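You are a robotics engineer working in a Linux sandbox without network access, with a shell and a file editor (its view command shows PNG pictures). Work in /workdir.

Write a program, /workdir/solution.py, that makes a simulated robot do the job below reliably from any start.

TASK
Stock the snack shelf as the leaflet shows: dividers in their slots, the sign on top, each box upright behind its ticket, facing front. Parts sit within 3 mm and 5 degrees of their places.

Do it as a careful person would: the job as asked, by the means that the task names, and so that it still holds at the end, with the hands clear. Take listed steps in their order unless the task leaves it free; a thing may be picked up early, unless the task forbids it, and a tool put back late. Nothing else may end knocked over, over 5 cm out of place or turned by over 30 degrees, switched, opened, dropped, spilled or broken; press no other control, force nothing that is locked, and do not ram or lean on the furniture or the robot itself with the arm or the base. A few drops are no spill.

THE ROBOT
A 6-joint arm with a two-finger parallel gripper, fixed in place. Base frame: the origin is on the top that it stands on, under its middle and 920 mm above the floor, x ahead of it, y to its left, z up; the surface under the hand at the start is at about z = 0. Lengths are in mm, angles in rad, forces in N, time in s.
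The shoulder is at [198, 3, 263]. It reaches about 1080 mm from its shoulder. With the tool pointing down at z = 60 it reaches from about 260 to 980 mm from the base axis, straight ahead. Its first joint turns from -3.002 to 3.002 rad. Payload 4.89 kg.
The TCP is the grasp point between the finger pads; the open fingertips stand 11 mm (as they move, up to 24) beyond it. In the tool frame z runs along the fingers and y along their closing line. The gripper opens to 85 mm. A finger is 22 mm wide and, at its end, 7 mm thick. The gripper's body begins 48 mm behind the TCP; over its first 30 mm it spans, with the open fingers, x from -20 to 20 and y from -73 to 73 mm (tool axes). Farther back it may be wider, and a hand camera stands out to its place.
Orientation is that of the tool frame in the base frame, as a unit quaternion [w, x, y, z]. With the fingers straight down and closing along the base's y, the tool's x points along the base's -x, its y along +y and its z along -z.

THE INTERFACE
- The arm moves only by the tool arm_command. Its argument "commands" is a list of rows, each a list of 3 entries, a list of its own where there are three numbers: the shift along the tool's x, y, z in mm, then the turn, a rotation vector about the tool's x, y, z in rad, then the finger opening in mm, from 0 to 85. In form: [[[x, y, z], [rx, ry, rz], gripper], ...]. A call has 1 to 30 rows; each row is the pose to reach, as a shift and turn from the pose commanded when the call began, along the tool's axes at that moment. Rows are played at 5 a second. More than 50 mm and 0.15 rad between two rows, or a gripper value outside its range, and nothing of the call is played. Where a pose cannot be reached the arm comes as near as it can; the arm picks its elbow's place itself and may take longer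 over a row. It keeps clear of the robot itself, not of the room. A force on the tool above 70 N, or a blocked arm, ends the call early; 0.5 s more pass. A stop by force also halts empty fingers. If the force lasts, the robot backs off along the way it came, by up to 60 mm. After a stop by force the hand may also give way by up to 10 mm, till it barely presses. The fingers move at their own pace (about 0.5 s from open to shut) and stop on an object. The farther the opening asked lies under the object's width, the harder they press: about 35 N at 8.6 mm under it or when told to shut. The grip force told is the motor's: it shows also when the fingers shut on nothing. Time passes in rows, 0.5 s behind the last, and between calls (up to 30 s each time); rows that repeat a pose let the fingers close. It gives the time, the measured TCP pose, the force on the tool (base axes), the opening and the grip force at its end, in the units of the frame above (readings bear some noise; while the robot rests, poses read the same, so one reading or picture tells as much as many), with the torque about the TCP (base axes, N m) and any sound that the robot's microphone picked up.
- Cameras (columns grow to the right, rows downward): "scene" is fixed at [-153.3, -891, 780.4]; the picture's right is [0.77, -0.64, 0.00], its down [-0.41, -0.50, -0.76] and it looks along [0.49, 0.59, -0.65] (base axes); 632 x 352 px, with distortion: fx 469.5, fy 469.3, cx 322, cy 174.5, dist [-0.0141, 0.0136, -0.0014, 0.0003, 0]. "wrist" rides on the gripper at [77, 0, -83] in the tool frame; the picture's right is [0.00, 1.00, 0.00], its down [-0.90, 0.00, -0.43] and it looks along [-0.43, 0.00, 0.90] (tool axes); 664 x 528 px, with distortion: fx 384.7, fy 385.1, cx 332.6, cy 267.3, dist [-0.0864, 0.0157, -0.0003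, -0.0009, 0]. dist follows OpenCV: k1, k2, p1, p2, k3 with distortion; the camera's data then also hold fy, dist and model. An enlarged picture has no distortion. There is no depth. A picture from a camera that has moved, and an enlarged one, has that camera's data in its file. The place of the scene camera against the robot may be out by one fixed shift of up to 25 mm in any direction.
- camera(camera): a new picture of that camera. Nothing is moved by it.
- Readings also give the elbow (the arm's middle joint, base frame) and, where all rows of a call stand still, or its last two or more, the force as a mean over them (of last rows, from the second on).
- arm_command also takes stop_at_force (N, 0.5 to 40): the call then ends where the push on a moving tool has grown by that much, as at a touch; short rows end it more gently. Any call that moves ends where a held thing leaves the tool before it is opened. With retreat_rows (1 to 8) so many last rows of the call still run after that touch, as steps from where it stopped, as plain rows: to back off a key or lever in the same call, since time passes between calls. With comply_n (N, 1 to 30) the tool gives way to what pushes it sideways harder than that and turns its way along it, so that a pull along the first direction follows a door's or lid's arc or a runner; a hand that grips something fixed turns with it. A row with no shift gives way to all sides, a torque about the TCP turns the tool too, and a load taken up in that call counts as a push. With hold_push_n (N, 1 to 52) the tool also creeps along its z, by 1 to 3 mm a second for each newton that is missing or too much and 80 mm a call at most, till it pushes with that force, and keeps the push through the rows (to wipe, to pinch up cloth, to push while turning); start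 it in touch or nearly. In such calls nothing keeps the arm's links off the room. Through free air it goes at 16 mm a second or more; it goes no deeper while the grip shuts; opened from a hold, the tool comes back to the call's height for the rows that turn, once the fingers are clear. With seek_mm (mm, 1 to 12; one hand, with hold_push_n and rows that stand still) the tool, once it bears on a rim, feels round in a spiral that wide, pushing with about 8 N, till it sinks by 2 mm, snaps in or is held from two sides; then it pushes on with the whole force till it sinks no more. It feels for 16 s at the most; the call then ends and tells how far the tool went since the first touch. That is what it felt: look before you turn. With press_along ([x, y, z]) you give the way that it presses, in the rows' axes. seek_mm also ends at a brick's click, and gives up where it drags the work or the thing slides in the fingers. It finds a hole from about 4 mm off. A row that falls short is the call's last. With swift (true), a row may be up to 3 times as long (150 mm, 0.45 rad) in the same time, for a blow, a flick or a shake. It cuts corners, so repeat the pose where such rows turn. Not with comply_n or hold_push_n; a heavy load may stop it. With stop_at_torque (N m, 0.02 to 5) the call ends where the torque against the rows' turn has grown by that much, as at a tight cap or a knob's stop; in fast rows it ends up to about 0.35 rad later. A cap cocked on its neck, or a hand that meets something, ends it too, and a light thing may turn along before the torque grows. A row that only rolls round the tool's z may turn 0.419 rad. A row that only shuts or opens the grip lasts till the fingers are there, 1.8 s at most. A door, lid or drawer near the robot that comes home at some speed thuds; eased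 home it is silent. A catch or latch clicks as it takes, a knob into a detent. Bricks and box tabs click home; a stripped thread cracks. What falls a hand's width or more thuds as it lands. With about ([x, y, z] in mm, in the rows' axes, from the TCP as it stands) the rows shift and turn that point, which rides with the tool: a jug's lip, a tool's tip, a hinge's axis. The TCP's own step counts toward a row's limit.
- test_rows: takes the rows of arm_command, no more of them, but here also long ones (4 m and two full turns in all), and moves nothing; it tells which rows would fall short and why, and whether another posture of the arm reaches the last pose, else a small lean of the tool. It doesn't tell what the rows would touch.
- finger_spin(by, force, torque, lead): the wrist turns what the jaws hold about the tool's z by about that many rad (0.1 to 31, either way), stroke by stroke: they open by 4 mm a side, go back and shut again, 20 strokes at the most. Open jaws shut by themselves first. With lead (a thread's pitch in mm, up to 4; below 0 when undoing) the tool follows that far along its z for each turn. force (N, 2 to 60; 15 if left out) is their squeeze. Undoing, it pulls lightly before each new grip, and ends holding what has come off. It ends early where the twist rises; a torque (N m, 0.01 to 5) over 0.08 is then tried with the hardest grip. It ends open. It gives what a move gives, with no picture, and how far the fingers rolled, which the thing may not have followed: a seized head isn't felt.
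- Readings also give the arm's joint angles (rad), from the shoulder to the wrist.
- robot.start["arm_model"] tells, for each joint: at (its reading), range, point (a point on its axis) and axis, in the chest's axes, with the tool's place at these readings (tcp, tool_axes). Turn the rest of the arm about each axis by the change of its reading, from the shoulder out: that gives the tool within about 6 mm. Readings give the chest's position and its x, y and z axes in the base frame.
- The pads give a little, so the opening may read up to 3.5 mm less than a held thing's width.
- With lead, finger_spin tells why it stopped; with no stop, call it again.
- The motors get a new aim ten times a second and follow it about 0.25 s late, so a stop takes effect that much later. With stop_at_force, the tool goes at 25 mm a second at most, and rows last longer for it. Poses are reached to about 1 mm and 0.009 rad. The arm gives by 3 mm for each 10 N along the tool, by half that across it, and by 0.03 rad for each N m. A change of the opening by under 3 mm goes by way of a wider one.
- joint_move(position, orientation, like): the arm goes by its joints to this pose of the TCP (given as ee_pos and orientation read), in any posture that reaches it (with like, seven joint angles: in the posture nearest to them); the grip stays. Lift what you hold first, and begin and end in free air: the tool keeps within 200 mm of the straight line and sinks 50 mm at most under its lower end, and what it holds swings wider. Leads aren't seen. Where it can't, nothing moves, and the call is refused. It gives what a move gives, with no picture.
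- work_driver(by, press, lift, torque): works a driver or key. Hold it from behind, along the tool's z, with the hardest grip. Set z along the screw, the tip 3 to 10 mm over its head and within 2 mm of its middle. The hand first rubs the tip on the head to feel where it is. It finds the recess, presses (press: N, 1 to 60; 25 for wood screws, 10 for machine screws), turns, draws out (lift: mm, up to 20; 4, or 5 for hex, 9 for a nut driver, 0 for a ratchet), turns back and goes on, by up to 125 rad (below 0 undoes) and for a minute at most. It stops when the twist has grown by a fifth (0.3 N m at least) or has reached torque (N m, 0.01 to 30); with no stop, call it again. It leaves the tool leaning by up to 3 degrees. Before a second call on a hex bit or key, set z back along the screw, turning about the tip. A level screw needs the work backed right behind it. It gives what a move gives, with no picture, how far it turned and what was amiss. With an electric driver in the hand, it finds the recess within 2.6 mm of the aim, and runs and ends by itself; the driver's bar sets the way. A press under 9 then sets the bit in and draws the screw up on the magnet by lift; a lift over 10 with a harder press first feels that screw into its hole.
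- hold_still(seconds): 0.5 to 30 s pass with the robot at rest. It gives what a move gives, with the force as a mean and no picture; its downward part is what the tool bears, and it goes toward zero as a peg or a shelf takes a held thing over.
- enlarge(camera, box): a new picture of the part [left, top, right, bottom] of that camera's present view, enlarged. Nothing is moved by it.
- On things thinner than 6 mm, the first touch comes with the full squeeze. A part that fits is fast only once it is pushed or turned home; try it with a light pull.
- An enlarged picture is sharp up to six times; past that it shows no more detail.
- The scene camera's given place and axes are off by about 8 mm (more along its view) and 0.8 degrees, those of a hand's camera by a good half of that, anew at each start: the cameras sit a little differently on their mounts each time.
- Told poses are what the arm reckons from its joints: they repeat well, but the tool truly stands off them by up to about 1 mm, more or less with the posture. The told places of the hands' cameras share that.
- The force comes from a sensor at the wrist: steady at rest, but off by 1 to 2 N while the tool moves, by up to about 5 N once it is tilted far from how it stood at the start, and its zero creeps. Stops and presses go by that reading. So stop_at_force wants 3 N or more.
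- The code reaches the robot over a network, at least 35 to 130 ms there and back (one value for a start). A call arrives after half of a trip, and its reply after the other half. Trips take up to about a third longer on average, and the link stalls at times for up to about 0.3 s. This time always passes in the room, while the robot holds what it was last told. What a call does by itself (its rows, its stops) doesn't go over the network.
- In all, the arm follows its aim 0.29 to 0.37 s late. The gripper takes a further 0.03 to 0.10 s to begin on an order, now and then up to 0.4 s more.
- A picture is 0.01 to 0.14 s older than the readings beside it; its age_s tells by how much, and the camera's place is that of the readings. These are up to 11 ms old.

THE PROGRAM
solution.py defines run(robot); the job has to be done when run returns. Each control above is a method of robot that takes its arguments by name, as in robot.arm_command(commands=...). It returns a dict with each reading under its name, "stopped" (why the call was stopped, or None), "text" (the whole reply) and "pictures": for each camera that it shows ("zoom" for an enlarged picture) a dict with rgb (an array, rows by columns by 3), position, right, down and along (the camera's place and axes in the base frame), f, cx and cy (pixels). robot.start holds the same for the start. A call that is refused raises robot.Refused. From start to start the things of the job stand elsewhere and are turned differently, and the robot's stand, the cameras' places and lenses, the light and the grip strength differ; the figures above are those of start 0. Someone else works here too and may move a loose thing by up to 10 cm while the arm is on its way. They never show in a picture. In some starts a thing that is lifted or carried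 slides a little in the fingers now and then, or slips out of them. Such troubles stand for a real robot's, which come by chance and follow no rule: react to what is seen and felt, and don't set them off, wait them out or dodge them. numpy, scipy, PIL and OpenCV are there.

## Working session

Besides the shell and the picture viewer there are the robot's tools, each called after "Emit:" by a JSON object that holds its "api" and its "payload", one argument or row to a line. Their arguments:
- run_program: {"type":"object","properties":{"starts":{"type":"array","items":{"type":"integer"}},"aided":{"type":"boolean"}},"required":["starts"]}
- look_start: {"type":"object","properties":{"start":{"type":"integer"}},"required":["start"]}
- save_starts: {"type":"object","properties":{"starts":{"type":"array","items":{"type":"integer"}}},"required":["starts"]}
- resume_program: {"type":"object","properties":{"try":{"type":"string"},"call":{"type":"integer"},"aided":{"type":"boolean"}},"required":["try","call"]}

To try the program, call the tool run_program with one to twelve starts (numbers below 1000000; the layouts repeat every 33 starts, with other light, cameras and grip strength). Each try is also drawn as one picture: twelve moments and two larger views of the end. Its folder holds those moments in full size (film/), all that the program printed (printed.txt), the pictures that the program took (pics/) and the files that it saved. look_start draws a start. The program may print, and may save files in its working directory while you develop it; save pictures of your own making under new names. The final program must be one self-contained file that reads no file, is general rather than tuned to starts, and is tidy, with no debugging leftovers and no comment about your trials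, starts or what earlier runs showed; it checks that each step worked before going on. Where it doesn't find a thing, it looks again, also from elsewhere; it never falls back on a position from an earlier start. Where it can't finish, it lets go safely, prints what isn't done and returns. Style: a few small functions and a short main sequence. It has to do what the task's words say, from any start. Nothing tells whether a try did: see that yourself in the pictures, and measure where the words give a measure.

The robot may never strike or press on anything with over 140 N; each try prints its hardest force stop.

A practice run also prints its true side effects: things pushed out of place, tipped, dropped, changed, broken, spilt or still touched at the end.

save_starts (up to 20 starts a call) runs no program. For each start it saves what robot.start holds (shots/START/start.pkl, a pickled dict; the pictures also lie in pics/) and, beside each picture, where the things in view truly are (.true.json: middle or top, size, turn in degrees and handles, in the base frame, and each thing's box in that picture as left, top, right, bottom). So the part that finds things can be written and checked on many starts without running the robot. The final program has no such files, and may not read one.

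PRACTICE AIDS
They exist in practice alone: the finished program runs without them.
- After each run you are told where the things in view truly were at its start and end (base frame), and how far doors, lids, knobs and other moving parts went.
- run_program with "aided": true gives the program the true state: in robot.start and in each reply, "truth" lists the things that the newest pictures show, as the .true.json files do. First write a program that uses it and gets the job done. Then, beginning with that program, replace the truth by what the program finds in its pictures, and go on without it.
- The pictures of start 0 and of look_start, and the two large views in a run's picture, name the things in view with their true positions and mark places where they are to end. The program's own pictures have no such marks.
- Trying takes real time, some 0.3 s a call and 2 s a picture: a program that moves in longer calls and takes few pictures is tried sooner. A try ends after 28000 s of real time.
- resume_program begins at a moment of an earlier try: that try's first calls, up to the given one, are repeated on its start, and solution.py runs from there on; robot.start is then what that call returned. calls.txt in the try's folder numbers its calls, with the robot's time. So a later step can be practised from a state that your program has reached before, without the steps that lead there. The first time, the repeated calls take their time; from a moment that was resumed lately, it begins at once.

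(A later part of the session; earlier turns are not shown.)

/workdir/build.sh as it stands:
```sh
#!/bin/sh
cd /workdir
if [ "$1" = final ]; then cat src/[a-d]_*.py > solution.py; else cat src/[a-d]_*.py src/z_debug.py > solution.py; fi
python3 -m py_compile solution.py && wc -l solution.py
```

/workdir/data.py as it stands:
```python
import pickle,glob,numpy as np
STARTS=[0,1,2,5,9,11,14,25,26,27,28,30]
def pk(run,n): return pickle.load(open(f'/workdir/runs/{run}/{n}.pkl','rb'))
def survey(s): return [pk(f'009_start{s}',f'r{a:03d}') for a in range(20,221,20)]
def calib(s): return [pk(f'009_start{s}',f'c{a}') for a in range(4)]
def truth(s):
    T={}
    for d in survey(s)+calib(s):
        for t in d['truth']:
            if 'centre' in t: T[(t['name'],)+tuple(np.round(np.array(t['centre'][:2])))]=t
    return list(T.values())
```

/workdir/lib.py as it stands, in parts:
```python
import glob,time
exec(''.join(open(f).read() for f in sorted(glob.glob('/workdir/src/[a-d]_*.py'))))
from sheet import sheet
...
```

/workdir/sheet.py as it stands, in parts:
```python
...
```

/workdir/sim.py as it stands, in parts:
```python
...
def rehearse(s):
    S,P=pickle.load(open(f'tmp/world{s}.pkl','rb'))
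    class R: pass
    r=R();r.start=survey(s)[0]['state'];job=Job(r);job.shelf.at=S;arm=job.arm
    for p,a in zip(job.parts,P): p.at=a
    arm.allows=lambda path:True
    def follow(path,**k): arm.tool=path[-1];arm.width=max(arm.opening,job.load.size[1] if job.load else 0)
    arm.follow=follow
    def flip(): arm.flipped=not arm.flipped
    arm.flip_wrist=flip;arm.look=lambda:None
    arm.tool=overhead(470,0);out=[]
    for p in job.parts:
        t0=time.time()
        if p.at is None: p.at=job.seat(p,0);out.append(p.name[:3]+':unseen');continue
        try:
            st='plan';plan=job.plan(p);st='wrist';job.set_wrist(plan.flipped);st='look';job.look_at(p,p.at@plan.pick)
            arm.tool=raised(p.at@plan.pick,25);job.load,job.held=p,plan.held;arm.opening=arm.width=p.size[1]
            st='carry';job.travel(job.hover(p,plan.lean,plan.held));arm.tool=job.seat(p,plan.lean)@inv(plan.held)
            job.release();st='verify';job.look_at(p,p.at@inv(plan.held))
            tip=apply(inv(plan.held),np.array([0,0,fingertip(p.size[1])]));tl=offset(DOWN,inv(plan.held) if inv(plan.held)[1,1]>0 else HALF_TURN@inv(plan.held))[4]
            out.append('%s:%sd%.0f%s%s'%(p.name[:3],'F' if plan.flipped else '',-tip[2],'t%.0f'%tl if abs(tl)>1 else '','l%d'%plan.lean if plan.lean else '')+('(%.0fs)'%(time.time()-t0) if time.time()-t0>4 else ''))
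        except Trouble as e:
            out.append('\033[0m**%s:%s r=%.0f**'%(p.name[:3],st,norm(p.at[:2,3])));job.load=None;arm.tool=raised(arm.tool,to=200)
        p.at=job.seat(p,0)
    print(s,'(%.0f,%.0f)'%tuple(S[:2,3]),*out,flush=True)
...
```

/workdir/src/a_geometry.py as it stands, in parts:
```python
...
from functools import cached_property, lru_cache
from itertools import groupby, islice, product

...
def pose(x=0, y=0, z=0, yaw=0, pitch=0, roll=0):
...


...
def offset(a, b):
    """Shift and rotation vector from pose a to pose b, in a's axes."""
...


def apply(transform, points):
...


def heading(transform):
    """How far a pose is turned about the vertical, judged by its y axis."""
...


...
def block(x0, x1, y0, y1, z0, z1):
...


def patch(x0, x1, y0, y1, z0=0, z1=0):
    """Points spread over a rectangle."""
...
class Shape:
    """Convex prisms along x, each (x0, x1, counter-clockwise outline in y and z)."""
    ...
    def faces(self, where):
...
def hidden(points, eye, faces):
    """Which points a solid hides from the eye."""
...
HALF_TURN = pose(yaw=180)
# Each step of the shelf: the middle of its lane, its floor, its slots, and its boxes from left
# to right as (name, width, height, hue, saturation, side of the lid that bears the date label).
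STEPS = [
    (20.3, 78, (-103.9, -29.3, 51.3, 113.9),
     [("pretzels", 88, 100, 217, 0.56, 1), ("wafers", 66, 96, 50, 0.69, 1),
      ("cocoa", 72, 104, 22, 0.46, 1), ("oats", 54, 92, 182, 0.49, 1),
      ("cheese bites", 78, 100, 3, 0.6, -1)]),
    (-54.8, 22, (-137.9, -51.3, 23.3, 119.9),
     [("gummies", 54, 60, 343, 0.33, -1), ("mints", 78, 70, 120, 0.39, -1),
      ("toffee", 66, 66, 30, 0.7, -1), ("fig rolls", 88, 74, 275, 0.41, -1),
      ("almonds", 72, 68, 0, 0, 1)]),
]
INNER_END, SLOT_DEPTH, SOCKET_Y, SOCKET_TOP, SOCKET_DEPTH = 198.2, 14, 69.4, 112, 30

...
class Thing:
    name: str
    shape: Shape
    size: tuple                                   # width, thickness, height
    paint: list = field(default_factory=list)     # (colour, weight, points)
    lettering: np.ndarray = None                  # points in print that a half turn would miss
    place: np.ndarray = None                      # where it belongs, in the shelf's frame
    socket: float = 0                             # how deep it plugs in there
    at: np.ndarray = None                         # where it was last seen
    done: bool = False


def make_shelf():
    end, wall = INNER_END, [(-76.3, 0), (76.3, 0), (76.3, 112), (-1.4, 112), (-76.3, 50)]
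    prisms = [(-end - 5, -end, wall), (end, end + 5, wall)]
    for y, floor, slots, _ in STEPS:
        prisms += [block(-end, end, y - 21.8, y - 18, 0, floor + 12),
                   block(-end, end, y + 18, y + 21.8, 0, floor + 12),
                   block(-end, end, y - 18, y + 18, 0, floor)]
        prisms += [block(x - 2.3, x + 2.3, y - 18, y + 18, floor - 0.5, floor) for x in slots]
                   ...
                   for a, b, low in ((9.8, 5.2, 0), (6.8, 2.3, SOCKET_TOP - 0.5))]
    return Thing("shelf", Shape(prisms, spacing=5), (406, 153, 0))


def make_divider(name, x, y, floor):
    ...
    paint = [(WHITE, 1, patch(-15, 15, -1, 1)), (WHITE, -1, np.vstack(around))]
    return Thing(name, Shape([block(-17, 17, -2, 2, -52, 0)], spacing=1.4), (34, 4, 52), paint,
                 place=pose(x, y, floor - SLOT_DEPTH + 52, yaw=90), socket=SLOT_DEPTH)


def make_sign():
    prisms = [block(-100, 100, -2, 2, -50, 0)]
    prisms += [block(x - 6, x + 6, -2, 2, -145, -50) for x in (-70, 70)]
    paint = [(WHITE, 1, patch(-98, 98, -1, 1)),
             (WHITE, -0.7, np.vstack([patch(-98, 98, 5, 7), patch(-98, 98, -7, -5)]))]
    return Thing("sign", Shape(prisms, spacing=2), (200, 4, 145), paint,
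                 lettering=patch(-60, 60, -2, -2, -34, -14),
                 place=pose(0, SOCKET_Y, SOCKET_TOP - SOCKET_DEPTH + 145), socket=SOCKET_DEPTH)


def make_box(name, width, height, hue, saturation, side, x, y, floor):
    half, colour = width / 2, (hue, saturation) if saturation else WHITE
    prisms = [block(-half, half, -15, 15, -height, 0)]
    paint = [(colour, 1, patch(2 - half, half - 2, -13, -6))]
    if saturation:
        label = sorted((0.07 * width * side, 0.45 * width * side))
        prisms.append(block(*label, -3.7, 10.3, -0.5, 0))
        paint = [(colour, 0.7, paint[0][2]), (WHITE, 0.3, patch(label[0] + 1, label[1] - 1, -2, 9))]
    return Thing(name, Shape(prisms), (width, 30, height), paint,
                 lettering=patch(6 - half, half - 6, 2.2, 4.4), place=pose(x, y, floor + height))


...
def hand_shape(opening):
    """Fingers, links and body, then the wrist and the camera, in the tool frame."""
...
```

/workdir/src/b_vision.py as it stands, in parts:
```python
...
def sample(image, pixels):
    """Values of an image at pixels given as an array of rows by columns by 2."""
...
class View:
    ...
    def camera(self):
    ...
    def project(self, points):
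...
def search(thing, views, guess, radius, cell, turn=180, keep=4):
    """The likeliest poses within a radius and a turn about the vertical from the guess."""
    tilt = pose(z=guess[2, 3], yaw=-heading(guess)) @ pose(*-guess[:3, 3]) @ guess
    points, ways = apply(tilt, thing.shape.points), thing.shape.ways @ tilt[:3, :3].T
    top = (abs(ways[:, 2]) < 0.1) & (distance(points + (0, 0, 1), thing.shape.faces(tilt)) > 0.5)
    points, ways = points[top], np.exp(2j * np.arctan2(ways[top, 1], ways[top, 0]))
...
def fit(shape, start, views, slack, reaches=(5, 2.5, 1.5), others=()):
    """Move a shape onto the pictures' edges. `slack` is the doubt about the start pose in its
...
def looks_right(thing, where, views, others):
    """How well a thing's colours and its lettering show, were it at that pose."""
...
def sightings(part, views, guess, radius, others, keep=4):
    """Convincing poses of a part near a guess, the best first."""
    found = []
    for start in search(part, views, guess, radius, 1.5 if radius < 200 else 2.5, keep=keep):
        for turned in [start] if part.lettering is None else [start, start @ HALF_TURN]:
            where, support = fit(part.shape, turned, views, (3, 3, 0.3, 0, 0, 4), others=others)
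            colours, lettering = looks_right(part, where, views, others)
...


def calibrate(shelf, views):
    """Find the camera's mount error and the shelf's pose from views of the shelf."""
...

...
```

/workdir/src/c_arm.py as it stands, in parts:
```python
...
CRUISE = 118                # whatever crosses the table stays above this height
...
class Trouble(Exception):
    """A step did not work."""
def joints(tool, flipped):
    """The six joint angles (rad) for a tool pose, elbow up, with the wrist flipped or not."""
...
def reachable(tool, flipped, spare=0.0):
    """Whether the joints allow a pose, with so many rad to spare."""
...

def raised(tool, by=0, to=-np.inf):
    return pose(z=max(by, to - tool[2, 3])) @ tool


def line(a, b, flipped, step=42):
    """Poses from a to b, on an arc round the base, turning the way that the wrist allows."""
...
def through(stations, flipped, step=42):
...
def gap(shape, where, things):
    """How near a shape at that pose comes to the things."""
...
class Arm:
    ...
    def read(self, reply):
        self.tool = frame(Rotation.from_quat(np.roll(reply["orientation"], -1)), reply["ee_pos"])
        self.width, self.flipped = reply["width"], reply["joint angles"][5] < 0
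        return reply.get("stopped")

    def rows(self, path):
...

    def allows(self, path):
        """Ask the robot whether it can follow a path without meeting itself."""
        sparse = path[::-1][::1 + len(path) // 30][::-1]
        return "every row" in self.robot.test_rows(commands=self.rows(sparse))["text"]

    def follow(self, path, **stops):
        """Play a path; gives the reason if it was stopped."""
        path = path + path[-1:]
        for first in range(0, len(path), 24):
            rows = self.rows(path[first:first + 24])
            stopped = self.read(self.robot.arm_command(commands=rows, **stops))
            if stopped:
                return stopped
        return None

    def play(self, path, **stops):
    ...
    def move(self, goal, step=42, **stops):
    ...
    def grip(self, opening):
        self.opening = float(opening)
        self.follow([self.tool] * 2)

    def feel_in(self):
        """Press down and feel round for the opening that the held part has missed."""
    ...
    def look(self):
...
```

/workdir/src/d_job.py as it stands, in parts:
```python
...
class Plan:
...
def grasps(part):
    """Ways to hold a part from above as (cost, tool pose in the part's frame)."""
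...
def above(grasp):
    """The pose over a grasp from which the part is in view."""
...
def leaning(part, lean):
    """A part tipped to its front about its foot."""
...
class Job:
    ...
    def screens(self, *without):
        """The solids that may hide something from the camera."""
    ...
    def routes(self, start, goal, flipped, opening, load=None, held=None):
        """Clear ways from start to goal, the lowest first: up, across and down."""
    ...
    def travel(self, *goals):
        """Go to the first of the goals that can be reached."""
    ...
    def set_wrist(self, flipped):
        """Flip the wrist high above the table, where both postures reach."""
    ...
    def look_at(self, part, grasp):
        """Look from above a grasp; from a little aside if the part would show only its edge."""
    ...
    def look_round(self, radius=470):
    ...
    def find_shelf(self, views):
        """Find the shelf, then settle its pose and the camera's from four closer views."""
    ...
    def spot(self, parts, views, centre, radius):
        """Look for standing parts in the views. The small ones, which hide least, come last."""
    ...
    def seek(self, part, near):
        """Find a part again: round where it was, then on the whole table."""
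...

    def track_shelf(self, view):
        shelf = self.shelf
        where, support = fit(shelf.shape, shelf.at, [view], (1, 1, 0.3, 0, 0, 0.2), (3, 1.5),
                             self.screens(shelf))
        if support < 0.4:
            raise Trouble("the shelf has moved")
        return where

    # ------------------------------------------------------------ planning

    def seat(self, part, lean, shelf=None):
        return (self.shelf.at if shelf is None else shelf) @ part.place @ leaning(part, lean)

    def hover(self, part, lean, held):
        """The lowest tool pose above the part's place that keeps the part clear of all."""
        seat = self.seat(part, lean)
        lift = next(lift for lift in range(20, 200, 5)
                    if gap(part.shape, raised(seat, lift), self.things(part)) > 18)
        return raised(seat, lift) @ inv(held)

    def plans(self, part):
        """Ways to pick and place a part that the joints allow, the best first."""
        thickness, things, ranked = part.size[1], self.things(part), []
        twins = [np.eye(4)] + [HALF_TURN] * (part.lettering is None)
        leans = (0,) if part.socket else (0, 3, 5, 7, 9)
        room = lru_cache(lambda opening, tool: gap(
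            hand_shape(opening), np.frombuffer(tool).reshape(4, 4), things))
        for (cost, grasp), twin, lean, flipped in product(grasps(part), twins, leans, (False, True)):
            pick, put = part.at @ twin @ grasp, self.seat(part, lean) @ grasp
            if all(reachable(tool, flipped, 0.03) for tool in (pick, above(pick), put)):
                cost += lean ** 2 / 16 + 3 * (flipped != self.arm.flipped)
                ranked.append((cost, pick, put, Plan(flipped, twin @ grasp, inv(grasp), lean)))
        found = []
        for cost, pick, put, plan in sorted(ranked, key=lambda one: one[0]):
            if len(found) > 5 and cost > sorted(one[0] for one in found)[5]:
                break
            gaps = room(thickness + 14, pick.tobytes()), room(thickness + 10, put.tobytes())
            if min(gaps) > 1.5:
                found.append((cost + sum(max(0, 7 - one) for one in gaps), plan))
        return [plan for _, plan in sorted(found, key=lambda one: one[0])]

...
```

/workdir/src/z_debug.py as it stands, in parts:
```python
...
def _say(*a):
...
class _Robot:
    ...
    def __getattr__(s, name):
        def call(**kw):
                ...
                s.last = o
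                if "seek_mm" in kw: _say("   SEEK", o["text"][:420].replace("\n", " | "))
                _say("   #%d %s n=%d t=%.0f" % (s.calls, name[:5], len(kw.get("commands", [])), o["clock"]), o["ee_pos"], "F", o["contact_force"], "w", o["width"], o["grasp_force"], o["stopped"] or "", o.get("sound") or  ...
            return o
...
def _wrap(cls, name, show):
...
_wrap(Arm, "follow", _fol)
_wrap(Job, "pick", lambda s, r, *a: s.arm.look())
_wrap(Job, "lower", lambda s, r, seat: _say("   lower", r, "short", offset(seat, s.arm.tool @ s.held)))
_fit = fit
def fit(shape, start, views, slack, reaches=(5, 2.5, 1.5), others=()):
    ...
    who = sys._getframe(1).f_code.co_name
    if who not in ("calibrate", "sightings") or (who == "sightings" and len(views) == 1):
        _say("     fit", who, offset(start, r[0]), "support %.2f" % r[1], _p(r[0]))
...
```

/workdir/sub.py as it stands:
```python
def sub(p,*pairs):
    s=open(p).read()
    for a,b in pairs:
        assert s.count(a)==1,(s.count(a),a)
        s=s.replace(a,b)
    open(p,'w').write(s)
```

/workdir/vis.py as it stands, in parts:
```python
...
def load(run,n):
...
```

```bash
cd /workdir && cat > tmp/x.py <<'E'
import sys;sys.path.insert(0,'/workdir')
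from lib import *
import pickle,re,collections
D=pickle.load(open('runs/016_start4/limits.pkl','rb'))
C=collections.Counter((f,reachable(p[-1],f),all(reachable(q,f) for q in p),re.sub(r'[-\d.]+','#',t)[:210]) for f,p,t in D)
for k,n in sorted(C.items()): print(n,k)
for f,p,t in D:
    if all(reachable(q,f) for q in p) and 'every' not in t: print(f,len(p),p[-1][:3,3],joints(p[-1],f),re.findall(r'row \d+|\d+\.?\d* mm',t)[:3])
E
python3 tmp/x.py | cut -c1-300 | head -70
```

```text
1 (False, np.False_, False, 'every row is in reach')
43 (False, np.False_, False, "would fall short: row # (row #: the arm would meet the robot's body; short by # mm and # rad; no clear posture reaches the last pose from here; it does with the tool turned by [#, #, #] rad about the base axes)")
197 (False, np.True_, True, 'every row is in reach')
18 (False, np.True_, True, "would fall short: row # (row #: the arm would meet the robot's body; short by # mm and # rad; no clear posture reaches the last pose from here; it does with the tool turned by [#, #, #] rad about the base axes)")
1 (False, np.True_, True, "would fall short: row #, # (row #: the arm would meet the robot's body; short by # mm and # rad; no clear posture reaches the last pose from here; it does with the tool turned by [#, #, #] rad about the base ax")
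6 (True, np.False_, False, 'every row is in reach')
1 (True, np.False_, False, 'would fall short: row # (row #: joint # at its end (# is at the shoulder); short by # mm and # rad; another posture of the arm reaches the last pose)')
1 (True, np.False_, False, "would fall short: row # (row #: the arm would meet the robot's body; short by # mm and # rad; no clear posture reaches the last pose from here; it does with the tool turned by [#, #, #] rad about the base axes)")
417 (True, np.True_, True, 'every row is in reach')
29 (True, np.True_, True, "would fall short: row # (row #: the arm would meet the robot's body; short by # mm and # rad; no clear posture reaches the last pose from here; it does with the tool turned by [#, #, #] rad about the base axes)")
6 (True, np.True_, True, "would fall short: row #, # (row #: the arm would meet the robot's body; short by # mm and # rad; no clear posture reaches the last pose from here; it does with the tool turned by [#, #, #] rad about the base ax")
False 3 [256.86  48.05 179.37] [-0.5  -0.89  2.75  1.87  1.56  1.04] ['row 3', 'row 3', '5.0 mm']
False 4 [258.05 -82.35 166.84] [-1.06 -0.73  2.75  2.02  1.58  0.44] ['row 4', 'row 4', '6.0 mm']
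False 3 [251.84  -2.19 196.02] [-0.97 -1.22  2.74  1.6   1.48  0.68] ['row 3', 'row 3', '23.0 mm']
False 4 [264.37 -59.01 192.26] [-1.31 -0.55  2.59  1.57  1.37  0.01] ['row 4', 'row 4', '8.0 mm']
False 4 [ 304.7  -136.71  131.85] [-1.18 -0.36  2.78  2.47  1.4   0.29] ['row 4', 'row 4', '8.0 mm']
False 5 [294.11 -16.93 189.4 ] [-1.19 -0.41  2.57  1.54  1.25  0.42] ['row 5', 'row 5', '4.0 mm']
False 3 [271.45 -62.5  197.78] [-1.16 -1.02  2.73  1.78  1.43  0.41] ['row 3', 'row 3', '12.0 mm']
False 4 [289.   -28.32 111.71] [-1.17 -0.3   2.76  2.03  1.3   0.19] ['row 4', 'row 4', '6.0 mm']
False 3 [271.86  20.52 172.59] [-0.68 -0.93  2.79  1.93  1.51  0.84] ['row 3', 'row 3', '14.0 mm']
False 5 [267.87  66.68 175.64] [-1.07 -0.67  2.71  1.44  1.23  0.32] ['row 4', 'row 4', '9.0 mm']
False 5 [261.34 120.2  145.08] [-0.81 -0.56  2.78  1.65  1.17 -2.68] ['row 5', 'row 5', '30.0 mm']
False 5 [320.79  56.73 179.57] [-0.98 -0.52  2.68  1.65  1.08 -2.56] ['row 5', 'row 5', '3.0 mm']
False 3 [289.19  84.76 162.13] [-0.28 -0.66  2.78  2.23  1.53 -1.98] ['row 3', 'row 3', '6.0 mm']
False 2 [324.47 -18.18 150.66] [-0.72 -0.52  2.79  2.35  1.46 -2.44] ['row 2', 'row 2', '3.0 mm']
False 5 [ 259.15 -165.12  143.11] [-1.38 -0.51  2.79  2.32  1.44 -2.85] ['row 5', 'row 5', '12.0 mm']
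False 3 [263.84   4.04 168.02] [-0.74 -0.89  2.78  1.91  1.54 -2.45] ['row 3', 'row 3', '7.0 mm']
False 5 [281.56  28.04 172.53] [-1.13 -0.47  2.66  1.54  1.24 -2.78] ['row 5', 'row 5', '21.0 mm']
False 3 [252.27 -13.63 155.69] [-1.11 -0.66  2.72  1.71  1.44 -2.79] ['row 3', 'row 3', '10.0 mm']
False 3 [251.13 -21.14 129.86] [-1.21 -0.46  2.74  1.8   1.42 -2.8 ] ['row 3', 'row 3', '4.0 mm']
True 5 [253.87 -70.34  94.11] [-0.62  0.    2.64 -0.04 -1.9  -2.38] ['row 5', 'row 5', '19.0 mm']
True 3 [280.53 -77.53 199.24] [-1.13 -0.13  2.37 -0.87 -1.43 -2.83] ['row 3', 'row 3', '5.0 mm']
True 3 [256.85 -16.39 192.46] [-1.28 -0.03  2.47 -1.01 -1.36 -2.74] ['row 3', 'row 3', '28.0 mm']
True 4 [255.86  86.7   71.73] [-0.59  0.2   2.61 -0.33 -1.37 -2.05] ['row 4', 'row 4', '11.0 mm']
True 4 [257.36  86.21 185.37] [-0.48 -0.12  2.42 -0.86 -1.43 -1.95] ['row 4', 'row 4', '14.0 mm']
True 3 [257.05   8.36 165.82] [-1.15 -0.08  2.54 -0.85 -1.37 -2.74] ['row 3', 'row 3', '24.0 mm']
True 4 [253.34 -12.77  90.16] [-1.11  0.01  2.67 -0.39 -1.43 -2.65] ['row 4', 'row 4', '21.0 mm']
True 5 [280.96  76.96 181.56] [-1.07  0.16  2.54 -0.94 -1.16 -2.6 ] ['row 4', 'row 4', '5.0 mm']
True 3 [264.44 -49.73 155.69] [-1.14 -0.13  2.51 -0.7  -1.44 -2.62] ['row 3', 'row 3', '12.0 mm']
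True 4 [262.45  89.6   99.34] [-1.06  0.41  2.64 -0.53 -1.21 -2.79] ['row 4', 'row 4', '23.0 mm']
True 3 [257.15   3.51 151.61] [-1.18 -0.06  2.57 -0.78 -1.36 -2.67] ['row 3', 'row 3', '28.0 mm']
True 3 [250.94  33.08 136.89] [-0.72 -0.18  2.59 -0.59 -1.5  -2.37] ['row 3', 'row 3', '13.0 mm']
True 3 [267.16 -73.39 140.4 ] [-1.11 -0.    2.45 -0.65 -1.49 -2.66] ['row 3', 'row 3', '6.0 mm']
True 4 [255.78 -84.25 176.11] [-0.88 -0.37  2.55 -0.48 -1.72 -2.57] ['row 4', 'row 4', '6.0 mm']
True 4 [269.38 -99.78 184.04] [-1.2  -0.08  2.37 -0.81 -1.47 -2.8 ] ['row 4', 'row 4', '4.0 mm']
True 4 [280.32 110.18 178.16] [-0.91  0.18  2.54 -0.91 -1.11 -2.69] ['row 4', 'row 4', '29.0 mm']
True 3 [282.49   6.43 178.33] [-1.08  0.02  2.45 -0.91 -1.3  -2.71] ['row 3', 'row 3', '7.0 mm']
True 4 [270.31  62.79 117.85] [-1.13  0.34  2.6  -0.65 -1.22 -2.67] ['row 4', 'row 4', '29.0 mm']
True 5 [250.62  42.71 166.06] [-1.44  0.23  2.65 -0.89 -1.32  0.06] ['row 4', 'row 4', '23.0 mm']
True 5 [284.5  166.91 172.76] [-0.63  0.08  2.55 -0.75 -0.99  1.  ] ['row 5', 'row 5', '16.0 mm']
True 4 [271.59  38.38 181.13] [-1.16  0.2   2.49 -0.99 -1.25  0.35] ['row 4', 'row 4', '30.0 mm']
True 4 [283.06  70.57 181.59] [-0.87  0.12  2.44 -0.95 -1.22  0.54] ['row 4', 'row 4', '15.0 mm']
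True 3 [262.75  15.69 143.2 ] [-1.23  0.09  2.58 -0.77 -1.31  0.39] ['row 3', 'row 3', '30.0 mm']
True 5 [252.06  66.78 112.65] [-1.2   0.36  2.64 -0.62 -1.28  0.45] ['row 4', 'row 4', '9.0 mm']
True 5 [250.07 -26.14 199.4 ] [-1.41  0.27  2.42 -1.13 -1.37  0.24] ['row 4', 'row 4', '6.0 mm']
True 5 [272.52  95.08 189.26] [-0.91  0.11  2.51 -0.98 -1.18  0.35] ['row 5', 'row 5', '30.0 mm']
True 3 [256.23 -26.2  173.63] [-1.17 -0.25  2.54 -0.81 -1.42  0.31] ['row 3', 'row 3', '19.0 mm']
True 4 [257.54  61.81 101.32] [-0.58 -0.01  2.61 -0.42 -1.46  0.86] ['row 4', 'row 4', '8.0 mm']
True 3 [267.42  41.97 144.76] [-0.57 -0.1   2.5  -0.62 -1.51  1.12] ['row 3', 'row 3', '3.0 mm']
True 5 [261.24 134.01 139.64] [-0.94  0.34  2.64 -0.69 -1.11  0.63] ['row 4', 'row 4', '5.0 mm']
True 3 [251.63 -40.74 153.93] [-1.18 -0.06  2.5  -0.77 -1.46  0.35] ['row 3', 'row 3', '13.0 mm']
True 3 [269.57  -8.13 176.63] [-1.13 -0.06  2.48 -0.89 -1.35  0.42] ['row 3', 'row 3', '13.0 mm']
True 5 [254.93 160.51 138.9 ] [-0.91  0.26  2.71 -0.61 -1.06  0.58] ['row 4', 'row 4', '7.0 mm']
True 6 [260.79 146.09  75.79] [-0.95  0.68  2.65 -0.34 -1.08  0.65] ['row 6', 'row 6', '25.0 mm']
True 4 [252.25  64.84  60.23] [-0.47  0.21  2.59 -0.25 -1.53  1.11] ['row 4', 'row 4', '8.0 mm']
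```

```bash
cd /workdir && cat > tmp/x.py <<'E'
import sys;sys.path.insert(0,'/workdir')
from lib import *
import pickle,re
from scipy.optimize import minimize
D=pickle.load(open('runs/016_start4/limits.pkl','rb'))
def chain(tool,f):
    q=joints(tool,f);pan=q[0];ahead=np.array([np.cos(pan),np.sin(pan),0]);side=np.array([-np.sin(pan),np.cos(pan),0])
    w3=tool[:3,3]-242.1*tool[:3,2];link=(-1 if f else 1)*np.cross(tool[:3,2],side);link/=norm(link)
    return w3,link,side,ahead,q
for F in (True,False):
  R=[(p[-1],'every' in t) for f,p,t in D if f==F and 'joint' not in t and (F or joints(p[-1],f)[2]<2.8)]
  ok=np.array([r[1] for r in R]);ch=[chain(r[0],F) for r in R];Z=np.array([r[0][:3,2] for r in R]);W=np.array([c[0] for c in ch]);L=np.array([c[1] for c in ch]);S=np.array([c[2] for c in ch]);A=np.array([c[3] for c in ch]);Q=np.array([c[4] for c in ch])
  res=[]
  for name,P in [(f'tool{s}',W+s*Z) for s in range(-40,243,20)]+[(f'link{l}s{s}',W-l*L+s*S) for l in range(0,161,20) for s in range(-160,161,20)]:
    for cx in (0,60):
      for cz in (None,100,150,200,263):
        d=norm(P[:,:2]-(cx,0),axis=1) if cz is None else np.hypot(norm(P[:,:2]-(cx,0),axis=1),np.maximum(P[:,2]-cz,0))
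        o=np.argsort(d);e=np.cumsum(ok[o])+((~ok).sum()-np.cumsum(~ok[o]));i=e.argmin();res.append((e[i],name,cx,cz,round(d[o][i],1),round(d[~ok].max(),1),int((d[ok]<d[~ok].max()).sum())))
  print(F,len(R),(~ok).sum());[print(r) for r in sorted(res,key=lambda r:r[0])[:6]];[print('  ',r) for r in sorted(res,key=lambda r:r[-1])[:4]]
E
python3 tmp/x.py
```

```text
True 459 36
(np.int64(13), 'link160s-160', 0, 263, np.float64(342.3), np.float64(388.3), 82)
(np.int64(14), 'link160s-140', 0, 263, np.float64(344.8), np.float64(388.9), 80)
(np.int64(14), 'link160s-120', 0, 263, np.float64(344.5), np.float64(390.7), 78)
(np.int64(14), 'link160s-100', 0, 263, np.float64(348.1), np.float64(394.7), 80)
(np.int64(14), 'link160s-80', 0, 263, np.float64(353.3), np.float64(399.6), 84)
(np.int64(14), 'link160s-60', 0, 263, np.float64(365.6), np.float64(405.5), 87)
   (np.int64(21), 'link160s-140', 0, None, np.float64(333.3), np.float64(362.1), 54)
   (np.int64(20), 'link160s-120', 0, None, np.float64(336.3), np.float64(364.8), 54)
   (np.int64(21), 'link140s-160', 0, None, np.float64(316.6), np.float64(341.8), 55)
   (np.int64(21), 'link160s-160', 0, None, np.float64(334.5), np.float64(360.4), 55)
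False 230 32
(np.int64(9), 'link60s-160', 60, 263, np.float64(184.6), np.float64(239.8), 140)
(np.int64(9), 'link60s-140', 60, 263, np.float64(182.8), np.float64(238.5), 140)
(np.int64(9), 'link60s-120', 60, 263, np.float64(183.3), np.float64(238.8), 140)
(np.int64(9), 'link60s-100', 60, 263, np.float64(185.9), np.float64(240.8), 140)
(np.int64(9), 'link60s-80', 60, 263, np.float64(190.5), np.float64(244.4), 140)
(np.int64(9), 'link60s-60', 60, 263, np.float64(197.1), np.float64(249.6), 140)
   (np.int64(20), 'link0s-120', 0, 200, np.float64(296.1), np.float64(320.1), 34)
   (np.int64(24), 'link0s-160', 0, 150, np.float64(327.7), np.float64(346.1), 38)
   (np.int64(20), 'link0s-100', 0, 200, np.float64(301.2), np.float64(324.7), 40)
   (np.int64(23), 'link0s-140', 0, 150, np.float64(330.1), np.float64(348.5), 41)
```

```bash
cd /workdir && cat >> tmp/x.py <<'E'
  res=[]
  up=A*np.sin(Q[:,1:2])+np.cos(Q[:,1:2])*(0,0,1)
  for name,P in [(f'tool{s}',W+s*Z) for s in range(-60,243,10)]+[(f'link{l}s{s}',W-l*L+s*S) for l in range(0,161,20) for s in range(-160,161,20)]:
    for s0 in range(0,201,20):
      for lo,hi in ((0,0),(0,425),(-60,425),(60,425),(-60,-60),(60,60)):
        B=(60,0,263)+s0*S;t=np.clip(((P-B)*up).sum(1),lo,hi);d=norm(P-B-t[:,None]*up,axis=1)
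        o=np.argsort(d);e=np.cumsum(ok[o])+((~ok).sum()-np.cumsum(~ok[o]));i=e.argmin();res.append((int(e[i]),name,s0,lo,hi,round(float(d[o][i]),1),round(float(d[~ok].max()),1),int((d[ok]<d[~ok].max()).sum())))
  [print('arm',r) for r in sorted(res,key=lambda r:r[0])[:6]];[print('  ',r) for r in sorted(res,key=lambda r:r[-1])[:4]]
E
python3 tmp/x.py | grep -v int64
```

```text
True 459 36
arm (9, 'tool70', 160, 0, 425, 139.6, 170.4, 71)
arm (9, 'tool70', 160, -60, 425, 139.6, 170.4, 71)
arm (9, 'tool80', 120, 0, 425, 140.6, 170.3, 64)
arm (9, 'tool80', 120, -60, 425, 140.6, 170.3, 64)
arm (9, 'tool80', 140, 0, 425, 138.7, 168.9, 66)
arm (9, 'tool80', 140, -60, 425, 136.9, 168.9, 66)
   (15, 'tool180', 80, -60, -60, 158.1, 183.7, 30)
   (14, 'tool140', 60, 0, 0, 168.2, 188.5, 31)
   (14, 'tool170', 80, -60, 425, 156.1, 179.7, 31)
   (14, 'tool140', 60, 0, 425, 168.1, 188.3, 32)
False 230 32
arm (7, 'tool-10', 0, 60, 425, 269.5, 303.2, 115)
arm (7, 'tool-10', 0, 60, 60, 269.5, 303.2, 112)
arm (7, 'tool-10', 20, 60, 60, 260.2, 295.1, 113)
arm (7, 'tool-10', 40, 60, 60, 252.2, 288.2, 113)
arm (7, 'tool-10', 60, 60, 60, 245.5, 282.5, 115)
arm (7, 'tool-10', 80, 60, 60, 240.3, 278.2, 115)
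   (22, 'tool40', 140, 60, 425, 211.4, 239.5, 32)
   (22, 'tool40', 140, 60, 60, 211.4, 239.5, 32)
   (22, 'tool40', 120, 60, 425, 213.0, 240.9, 33)
   (22, 'tool40', 120, 60, 60, 213.0, 240.9, 33)
```

```bash
cd /workdir && cp -r src tmp/src_v1 && cat > tmp/e.py <<'E'
import sys;sys.path.insert(0,'/workdir')
from sub import sub
sub('src/a_geometry.py',
('from itertools import groupby','from heapq import heappop, heappush\nfrom itertools import groupby'),
('''# to right as (name, width, height, hue, saturation, side of the lid that bears the date label).
''','''# to right as (name, width, height, hue, saturation, the side of the lid that bears the date
# label, the finger opening that holds the box without crushing it).
'''),
('''     [("pretzels", 88, 100, 217, 0.56, 1), ("wafers", 66, 96, 50, 0.69, 1),
      ("cocoa", 72, 104, 22, 0.46, 1), ("oats", 54, 92, 182, 0.49, 1),
      ("cheese bites", 78, 100, 3, 0.6, -1)]),''','''     [("pretzels", 88, 100, 217, 0.56, 1, 25), ("wafers", 66, 96, 50, 0.69, 1, 28),
      ("cocoa", 72, 104, 22, 0.46, 1, 25), ("oats", 54, 92, 182, 0.49, 1, 25),
      ("cheese bites", 78, 100, 3, 0.6, -1, 25)]),'''),
('''     [("gummies", 54, 60, 343, 0.33, -1), ("mints", 78, 70, 120, 0.39, -1),
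      ("toffee", 66, 66, 30, 0.7, -1), ("fig rolls", 88, 74, 275, 0.41, -1),
      ("almonds", 72, 68, 0, 0, 1)]),''','''     [("gummies", 54, 60, 343, 0.33, -1, 22), ("mints", 78, 70, 120, 0.39, -1, 25),
      ("toffee", 66, 66, 30, 0.7, -1, 25), ("fig rolls", 88, 74, 275, 0.41, -1, 23),
      ("almonds", 72, 68, 0, 0, 1, 25)]),'''),
('69.4, 112, 30','69.4, 112, 26'),
('''    size: tuple                                   # width, thickness, height
''','''    size: tuple                                   # width, thickness, height
    outline: Shape                                # the edges that show while it stands
    marks: np.ndarray = None                      # points on edges that show between the fingers
'''),
('''    at: np.ndarray = None''','''    squeeze: float = 0                            # the finger opening to hold it with
    at: np.ndarray = None'''),
('''    return Thing("shelf", Shape(prisms, spacing=5), (406, 153, 0))''','''    shape = Shape(prisms, spacing=5)
    return Thing("shelf", shape, (406, 153, 0), shape)


def across(corners, ys):
    """Points on the edges that run across a part at those (x, z), and at (-x, z)."""
    return np.array([(side * x, y, z) for side, (x, z), y in product((-1, 1), corners, ys)], float)'''),
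('''    return Thing(name, Shape([block(-17, 17, -2, 2, -52, 0)], spacing=1.4), (34, 4, 52), paint,
                 place=''','''    whole, upper = (Shape([block(-17, 17, -2, 2, -z, 0)], 1.4) for z in (52, 52 - SLOT_DEPTH))
    return Thing(name, whole, (34, 4, 52), upper, across([(17, -50)], (-0.7, 0, 0.7)), paint,
                 place='''),
('''    prisms = [block(-100, 100, -2, 2, -50, 0)]
    prisms += [block(x - 6, x + 6, -2, 2, -145, -50) for x in (-70, 70)]
''','''    whole, upper = (Shape([block(-100, 100, -2, 2, -50, 0), block(-76, -64, -2, 2, -z, -50),
                           block(64, 76, -2, 2, -z, -50)], 2) for z in (145, 145 - SOCKET_DEPTH))
'''),
('''    return Thing("sign", Shape(prisms, spacing=2), (200, 4, 145), paint,
                 lettering''','''    return Thing("sign", whole, (200, 4, 145), upper,
                 across([(100, 0), (76, -145)], (-0.7, 0, 0.7)), paint,
                 lettering'''),
('hue, saturation, side, x, y, floor):','hue, saturation, side, squeeze, x, y, floor):'),
('''    prisms = [block(-half, half, -15, 15, -height, 0)]
''','''    panels = [block(0.4 - half, half - 0.4, *y, -height, 0) for y in ((-14.6, -12.4), (-12.4, 14.6))]
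    marks = across([(half, 0), (half, -height)], (-11, -9, 10, 12))
'''),
('''(0.07 * width * side, 0.45 * width * side))
        prisms.append(block(*label, -3.7, 10.3, -0.5, 0))
''','''(0.088 * width * side, 0.459 * width * side))
        panels.append(block(*label, -3.5, 9.9, -0.5, 0))
        marks = np.vstack([marks, list(product(label, (0, 6), [0]))])
'''),
('''    return Thing(name, Shape(prisms), (width, 30, height), paint,
                 lettering=patch(6 - half, half - 6, 2.2, 4.4), place=pose(x, y, floor + height))''',
'''    return Thing(name, Shape([block(-half, half, -15, 15, -height, 0)]), (width, 30, height),
                 Shape(panels, 2.5), marks, paint, lettering=patch(6 - half, half - 6, 2.2, 4.4),
                 place=pose(x, y, floor + height), squeeze=squeeze)'''))
sub('src/b_vision.py',
('''    points, ways = apply(tilt, thing.shape.points), thing.shape.ways @ tilt[:3, :3].T
''','''    points, ways = apply(tilt, thing.outline.points), thing.outline.ways @ tilt[:3, :3].T
'''),
('''    found = []
    for start in search(part, views, guess, radius, 1.5 if radius < 200 else 2.5, keep=keep):
''','''    found = []
    starts = search(part, views, guess, radius, 1.5 if radius < 200 else 2.5, keep=keep)
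    for start in starts + [guess]:
'''),
('fit(part.shape, turned, views, (3, 3, 0.3, 0, 0, 4), others=others)','fit(part.outline, turned, views, (3, 3, 0.3, 0, 0, 4), others=others)'),
('''def calibrate(''','''def fit_hold(part, held, tool, view, slack):
    """How a part sits in the fingers. It may have slid down, and within `slack` (mm, degrees)
    aside and round the pads. Also gives how well its marks then lie on the picture's edges."""
    marks = apply(held, part.marks)
    marks = marks[~hidden(apply(tool, marks), view.camera[:3, 3], part.shape.faces(tool @ held))]
    dx, dy = (norm(slope, axis=2) for slope in view.slopes)
    edges = np.maximum(dy - dx, 0) / view.level
    edges = cv2.GaussianBlur(edges / (edges + 0.1), (0, 0), 1)
    down = -tool[2, :3] * (1, 0, 1)
    slides = np.array(list(product(np.linspace(-3, 3, 25), np.linspace(-2, 12, 85))))
    shifts = slides @ [slack[0] * np.cross((0, 1, 0), down), 2 * down]
    found = []
    for turn in np.linspace(-4, 4, 33):
        turned = pose(z=8, pitch=turn * slack[1]) @ pose(z=-8)
        pixels = view.project(apply(tool, apply(turned, marks) + shifts[:, None]).reshape(-1, 3))
        match = sample(edges, pixels.reshape(len(shifts), -1, 2)).mean(1)
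        rating = match - 0.02 * (np.log1p(slides ** 2).sum(1) + np.log1p(turn ** 2))
        best = rating.argmax()
        found.append((rating[best], pose(*shifts[best]) @ turned @ held, match[best]))
    return max(found, key=lambda one: one[0])[1:]


def calibrate('''))
sub('src/c_arm.py',
('''def raised(''','''def elbow_room(tool, flipped):
    """How far the wrist's last link keeps from the middle of the upper arm."""
    pan, lift = np.degrees(joints(tool, flipped)[:2])
    upper_arm = pose(60, 0, 263, yaw=pan, pitch=lift) @ pose(y=137)
    return norm((inv(upper_arm) @ tool @ pose(z=-162))[:2, 3])


def raised('''),
('''        self.width, self.flipped = reply["width"], reply["joint angles"][5] < 0
''','''        self.width, self.flipped = reply["width"], reply["joint angles"][5] < 0
        self.holding = self.width > 1 and reply["grasp_force"] > 1.5
'''),
('''    def allows(self, path):
        """Ask the robot whether it can follow a path without meeting itself."""
        sparse = path[::-1][::1 + len(path) // 30][::-1]
''','''    def allows(self, *paths):
        """Ask the robot whether it can follow paths, one after the other, without meeting itself."""
        sparse = [tool for path in paths
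                  for tool in path[::-1][::1 + len(path) // (30 // len(paths))][::-1]]
'''),
('''            rows = self.rows(path[first:first + 24])
            stopped = self.read(self.robot.arm_command(commands=rows, **stops))
            if stopped:
                return stopped
''','''            piece = path[first:first + 24]
            stopped = self.read(self.robot.arm_command(commands=self.rows(piece), **stops))
            if stopped or norm(offset(piece[-1], self.tool)) > 6:
                return stopped or "the arm fell short"
'''))
E
python3 tmp/e.py; grep -h "^        err" runs/014_start[45]/log.txt | wc -l; grep -h -B1 -A1 "n=24 " runs/014_start5/log.txt | grep -v stopped | head -12 | cut -c1-120
```

```text
611
      held truth - belief [-2.2 -1.1  0.2] -93.0 0
   #50 arm_c n=24 t=89 [404.4, -2.4, 186.2] F [0.7, -0.2, -0.2] w 3.9 23.7  
   #51 arm_c n=8 t=92 [388.0, 91.1, 159.3] F [0.1, -0.1, -0.5] w 3.9 22.8  
--
  plan flip False lean 0 pick [0.  0.  2.6 0.  0.  0. ] at (309.3 324.4 55.9 | 177.3)
   #102 arm_c n=24 t=164 [318.8, 262.3, 148.9] F [0.6, 0.1, -0.3] w 60.5 0.0  
   #103 arm_c n=3 t=166 [306.8, 277.0, 145.8] F [0.4, 0.2, -0.8] w 60.5 0.0  
--
      held truth - belief [-1.   0.7  0.2] -93.0 0
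   #112 arm_c n=24 t=182 [406.2, 10.0, 188.4] F [0.9, 0.6, 0.0] w 3.9 23.2  
   #113 arm_c n=7 t=184 [390.0, -62.8, 158.6] F [0.5, 0.5, 0.1] w 3.9 23.3  
--
```

```bash
cd /workdir && cat > tmp/e.py <<'E'
import sys;sys.path.insert(0,'/workdir')
from sub import sub
sub('src/c_arm.py',
('''        path = path + path[-1:]
        for first in range(0, len(path), 24):
            piece = path[first:first + 24]
            stopped = self.read(self.robot.arm_command(commands=self.rows(piece), **stops))
''','''        for first in range(0, len(path), 24):
            piece = path[first:first + 24]
            rows = self.rows(piece + piece[-1:])
            stopped = self.read(self.robot.arm_command(commands=rows, **stops))
'''),
('self.follow([self.tool] * 2)','self.follow([self.tool] * 2)'))
s=open('src/d_job.py').read()
a=s.index('    def track_shelf')
s=s[:a]+'''    def track_shelf(self, view):
        """Bring the poses of the shelf and of what it bears up to date."""
        shelf, others = self.shelf, self.screens(self.shelf)
        where, support = fit(shelf.shape, shelf.at, [view], (2, 2, 0.3, 0, 0, 0.2), (3, 1.5), others)
        if support < 0.5:
            where, support = max((fit(shelf.shape, start, [view], (3, 3, 0.3, 0, 0, 1), others=others)
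                                  for start in search(shelf, [view], shelf.at, 120, 2, turn=30)),
                                 key=lambda one: one[1])
        if support < 0.45:
            raise Trouble("the shelf is not where it was")
        shelf.at = pose(*where[:3, 3], heading(where))
        for part in self.parts:
            if part.done:
                part.at = self.seat(part)

    # ------------------------------------------------------------ planning

    def seat(self, part, lean=0):
        return self.shelf.at @ part.place @ leaning(part, lean)

    def hover(self, part, seat, held):
        """The lowest tool pose above a seat that keeps the part clear of all."""
        lift = next(lift for lift in range(25, 250, 5)
                    if gap(part.shape, raised(seat, lift), self.things(part)) > 22)
        return raised(seat, lift) @ inv(held)

    def plans(self, part):
        """Ways to pick and place a part that the joints and its neighbours allow, the best first."""
        thickness, things, ranked, waiting = part.size[1], self.things(part), [], []
        twins = [np.eye(4)] + [HALF_TURN] * (part.lettering is None)
        leans = (0,) if part.socket else (0, 3, 5, 7, 9)
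        room = lru_cache(lambda opening, tool: gap(
            hand_shape(opening), np.frombuffer(tool).reshape(4, 4), things))
        for (cost, grasp), twin, lean, flipped in product(grasps(part), twins, leans, (False, True)):
            pick, put = part.at @ twin @ grasp, self.seat(part, lean) @ grasp
            if all(reachable(tool, flipped, 0.03) for tool in (pick, above(pick), put)):
                cramped = max(0, 160 - min(elbow_room(tool, flipped) for tool in (pick, put)))
                cost += lean ** 2 / 16 + cramped / 5 + 3 * (flipped != self.arm.flipped)
                ranked.append((cost, pick, put, Plan(flipped, twin @ grasp, inv(grasp), lean)))
        for number, (cost, pick, put, plan) in enumerate(sorted(ranked, key=lambda one: one[0])):
            while waiting and waiting[0][0] <= cost:
                yield heappop(waiting)[2]
            gaps = room(thickness + 14, pick.tobytes()), room(thickness + 10, put.tobytes())
            if min(gaps) > 1.5:
                heappush(waiting, (cost + sum(max(0, 7 - one) for one in gaps), number, plan))
        yield from (plan for _, _, plan in sorted(waiting))

    def plan(self, part):
        """The best plan that the arm can carry out, with a little to spare toward its base."""
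        arm = self.arm
        for plan in islice(self.plans(part), 60):
            grasp, seat = part.at @ plan.pick, self.seat(part, plan.lean)
            hover = self.hover(part, seat, plan.held)
            carry = next(self.routes(grasp, hover, plan.flipped, part.size[1], part, plan.held), None)
            if carry:
                self.set_wrist(plan.flipped)
                fetch = next(self.routes(arm.tool, grasp, arm.flipped, 0), None)
                inward = pose(*-6 * hover[:2, 3] / norm(hover[:2, 3]))
                if fetch and arm.allows(fetch, carry, [inward @ hover], [inward @ seat @ inv(plan.held)]):
                    return plan
        raise Trouble("there is no way to take it")

    # ------------------------------------------------------------ handling

    def approach(self, part):
        """Go above the part, and look until it is where the plan has it."""
        for _ in range(4):
            if part.at is None:
                self.seek(part, None)
            plan, expected = self.plan(part), part.at
            views = [self.look_at(part, expected @ plan.pick)]
            if part.socket:
                self.travel(above(expected @ plan.pick))
                views.append(self.arm.look())
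            seen = sightings(part, views, expected, 12, self.screens(part), 2)
            if not seen:
                part.at = None
                self.seek(part, expected)
                continue
            twins = [seen[0]] + [seen[0] @ HALF_TURN] * (part.lettering is None)
            part.at = min(twins, key=lambda where: abs(offset(expected, where)[5]))
            if norm(offset(expected, part.at)) < 6:
                return plan
        raise Trouble("it does not stay put")

    def pick(self, part, plan):
        arm, thickness = self.arm, part.size[1]
        grasp = part.at @ plan.pick
        arm.opening = thickness + 14
        arm.play(through([arm.tool, raised(grasp, to=arm.tool[2, 3]), raised(grasp, 40)], arm.flipped, 15))
        arm.move(grasp, 5, stop_at_force=6)
        arm.grip(part.squeeze)
        if not arm.holding or arm.width > thickness + 3:
            raise Trouble("the grasp missed")
        x, _, z = offset(arm.tool @ plan.held, part.at)[:3]
        self.load, self.held = part, plan.held @ pose(x, 0, z)
        arm.move(raised(arm.tool, 25), 8)

    def check_hold(self, view, bumped):
        """Measure how the load sits in the fingers: it may have slid, or turned at a bump."""
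        part = self.load
        slack = (0.3, 0.1) if part.socket else (1.3, 2.5) if bumped else (0.7, 0.2)
        self.held, match = fit_hold(part, self.held, self.arm.tool, view, slack)

    def lower(self, seat):
        """Lower the load until it bears; tells how far above the seat it then is."""
        arm, part, goal = self.arm, self.load, seat @ inv(self.held)
        arm.move(raised(goal, to=arm.tool[2, 3]), 10)
        slow = raised(goal, min(part.socket + 8, arm.tool[2, 3] - goal[2, 3]))
        path = through([arm.tool, slow], arm.flipped, 5)
        path += line(slow, raised(goal, -10 if part.socket else 0), arm.flipped, 2.5)
        arm.follow(path, stop_at_force=6 if part.socket else 4)
        for _ in range(2):
            if part.socket and arm.holding and arm.tool[2, 3] - goal[2, 3] > 9:
                arm.feel_in()
        if not arm.holding:
            raise Trouble("it left the fingers")
        if not part.socket:
            self.check_hold(arm.look(), bumped=True)
        return offset(seat, arm.tool @ self.held)

    def put(self, part, seat):
        """Bring the load over a seat and lower it in; after a bump, try a little aside."""
        aside = 0
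        for attempt in range(5):
            self.travel(self.hover(part, seat(), self.held))
            view = self.arm.look()
            self.check_hold(view, attempt > 0)
            self.track_shelf(view)
            miss = self.lower(seat() @ pose(aside))
            if abs(miss[2]) < 5 and abs(miss[4]) < 4:
                return self.release()
            if not part.socket:
                aside += np.clip(miss[4], -1.2, 1.2)
        raise Trouble("it does not go in")

    def release(self):
        arm, part = self.arm, self.load
        part.at, self.load = arm.tool @ self.held, None
        arm.grip(part.size[1] + 10)
        arm.move(raised(arm.tool, 45), 12)

    def recover(self):
        """Put back what is still held, and get the hand clear."""
        arm, part = self.arm, self.load
        if part and arm.holding:
            was = part.at
            self.travel(self.hover(part, was, self.held))
            self.check_hold(arm.look(), True)
            self.lower(was)
            self.release()
            part.at = was
        else:
            self.load = None
            arm.grip(min(max(arm.width + 10, 18), 85) if arm.opening < arm.width - 1 else arm.opening)
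            arm.move(raised(arm.tool, to=CRUISE + 28), 15)

    def verify(self, part, views):
        """Whether the part stands in its place."""
        place = self.seat(part)
        seen = sightings(part, views, place, 4, self.screens(part), 1)
        part.done = any(norm(offset(place, where)) < 6 for where in seen)
        part.at = place if part.done else None
        return part.done

    def stock(self, part):
        plan = self.approach(part)
        self.pick(part, plan)
        self.put(part, lambda: self.seat(part, plan.lean))
        if not self.verify(part, [self.look_at(part, part.at @ inv(plan.held))]):
            raise Trouble("it is not in its place")

    def survey(self):
        views = self.look_round()
        self.find_shelf(views)
        self.spot(self.parts, views, (300, 0), 750)


def run(robot):
    job = Job(robot)
    job.survey()
    for part in job.parts:
        for attempt in range(2):
            try:
                job.stock(part)
                break
            except Trouble as trouble:
                print(f"{part.name}: {trouble}")
                if "place" in str(trouble):
                    break
                job.recover()
    print("Not done:", [part.name for part in job.parts if not part.done])
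'''
open('src/d_job.py','w').write(s)
sub('src/z_debug.py',
('''_wrap(Job, "pick", lambda s, r, *a: s.arm.look())
_wrap(Job, "lower", lambda s, r, seat: _say("   lower", r, "short", offset(seat, s.arm.tool @ s.held)))
''','''_wrap(Job, "lower", lambda s, r, seat: _say("   lower miss", r))
_fh = fit_hold
def fit_hold(part, held, tool, view, slack):
    r = _fh(part, held, tool, view, slack)
    _say("     fit check_hold", offset(held, r[0])[[0, 2, 4]], "match %.2f" % r[1])
    return r
_sg = sightings
def sightings(part, views, guess, radius, others, keep=4):
    r = _sg(part, views, guess, radius, others, keep)
    import sys
    if radius < 50:
        sup = [(round(_fit(part.outline, w, views, np.zeros(6), [1.5], others)[1], 2), *np.round(looks_right(part, w, views, others), 2)) for w in r[:1]]
        _say("     fit", "verify" if radius < 5 else "sightings", *[offset(guess, w)[[0, 1, 5]] for w in r[:3]], *np.array(sup, float).round(2).tolist())
    return r
'''),
('''    if who not in ("calibrate", "sightings") or (who == "sightings" and len(views) == 1):''','''    if who not in ("calibrate", "sightings"):'''),
('''_say("   SEEK", o["text"][:420].replace("\\n", " | "))''','''_say("   SEEK", *[l for l in o["text"].split("\\n") if "first touch" in l or "felt" in l])'''))
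E
python3 tmp/e.py; ./build.sh; sed -i 's/job.hover(p,plan.lean,plan.held)/job.hover(p,job.seat(p,plan.lean),plan.held)/; s/arm.allows=lambda path:True/arm.allows=lambda *path:True/' sim.py; OMP_NUM_THREADS=1 python3 sim.py "[5,25,11,0]"
```

```text
1060 solution.py
5 (369,-13) bac:d27 bac:d27 bac:d27 bac:d27 fro:d27t10 fro:d17t10 fro:d27t10 fro:d27 sig:d32t-20 pre:d32 waf:d32l9 coc:d32l9 oat:d26l9 che:d32 gum:d26t-10l7 min:Fd32l7 tof:Fd32l7 fig:Fd32l7 alm:Fd32l7
25 (321,-168) bac:d27 bac:d22 bac:d27t10 bac:d27 fro:Fd27 fro:Fd27 fro:Fd27 fro:Fd17t-40 sig:d32t-20 pre:d32 waf:d32l9 coc:d32l9 oat:d32t40 che:d32 gum:Fd26t-10l5 min:Fd32t10l5 tof:Fd32l7 fig:Fd32t10l7 alm:Fd32t20l7
11 (339,25) bac:d17 bac:d27 bac:d27 bac:d27 fro:d27t10 fro:Fd27 fro:Fd27 fro:Fd27 sig:d32t-20 pre:d32 waf:d32l9 coc:d32l9 oat:d32t40 che:d32 gum:Fd32l7 min:Fd32l7 tof:Fd32t10l7 fig:Fd32l7 alm:Fd32l7
0 (328,-171) [0m**bac:plan r=512** bac:d27 bac:d27 bac:d17 fro:d27t10 fro:d13t10 fro:d27t10 fro:d22 sig:d32t-20 pre:d32 waf:d32l9 coc:d32l9 oat:d32t40 che:d32 gum:d32l7 min:d32l7 tof:d32l7 fig:d32l7 alm:d32l7
```

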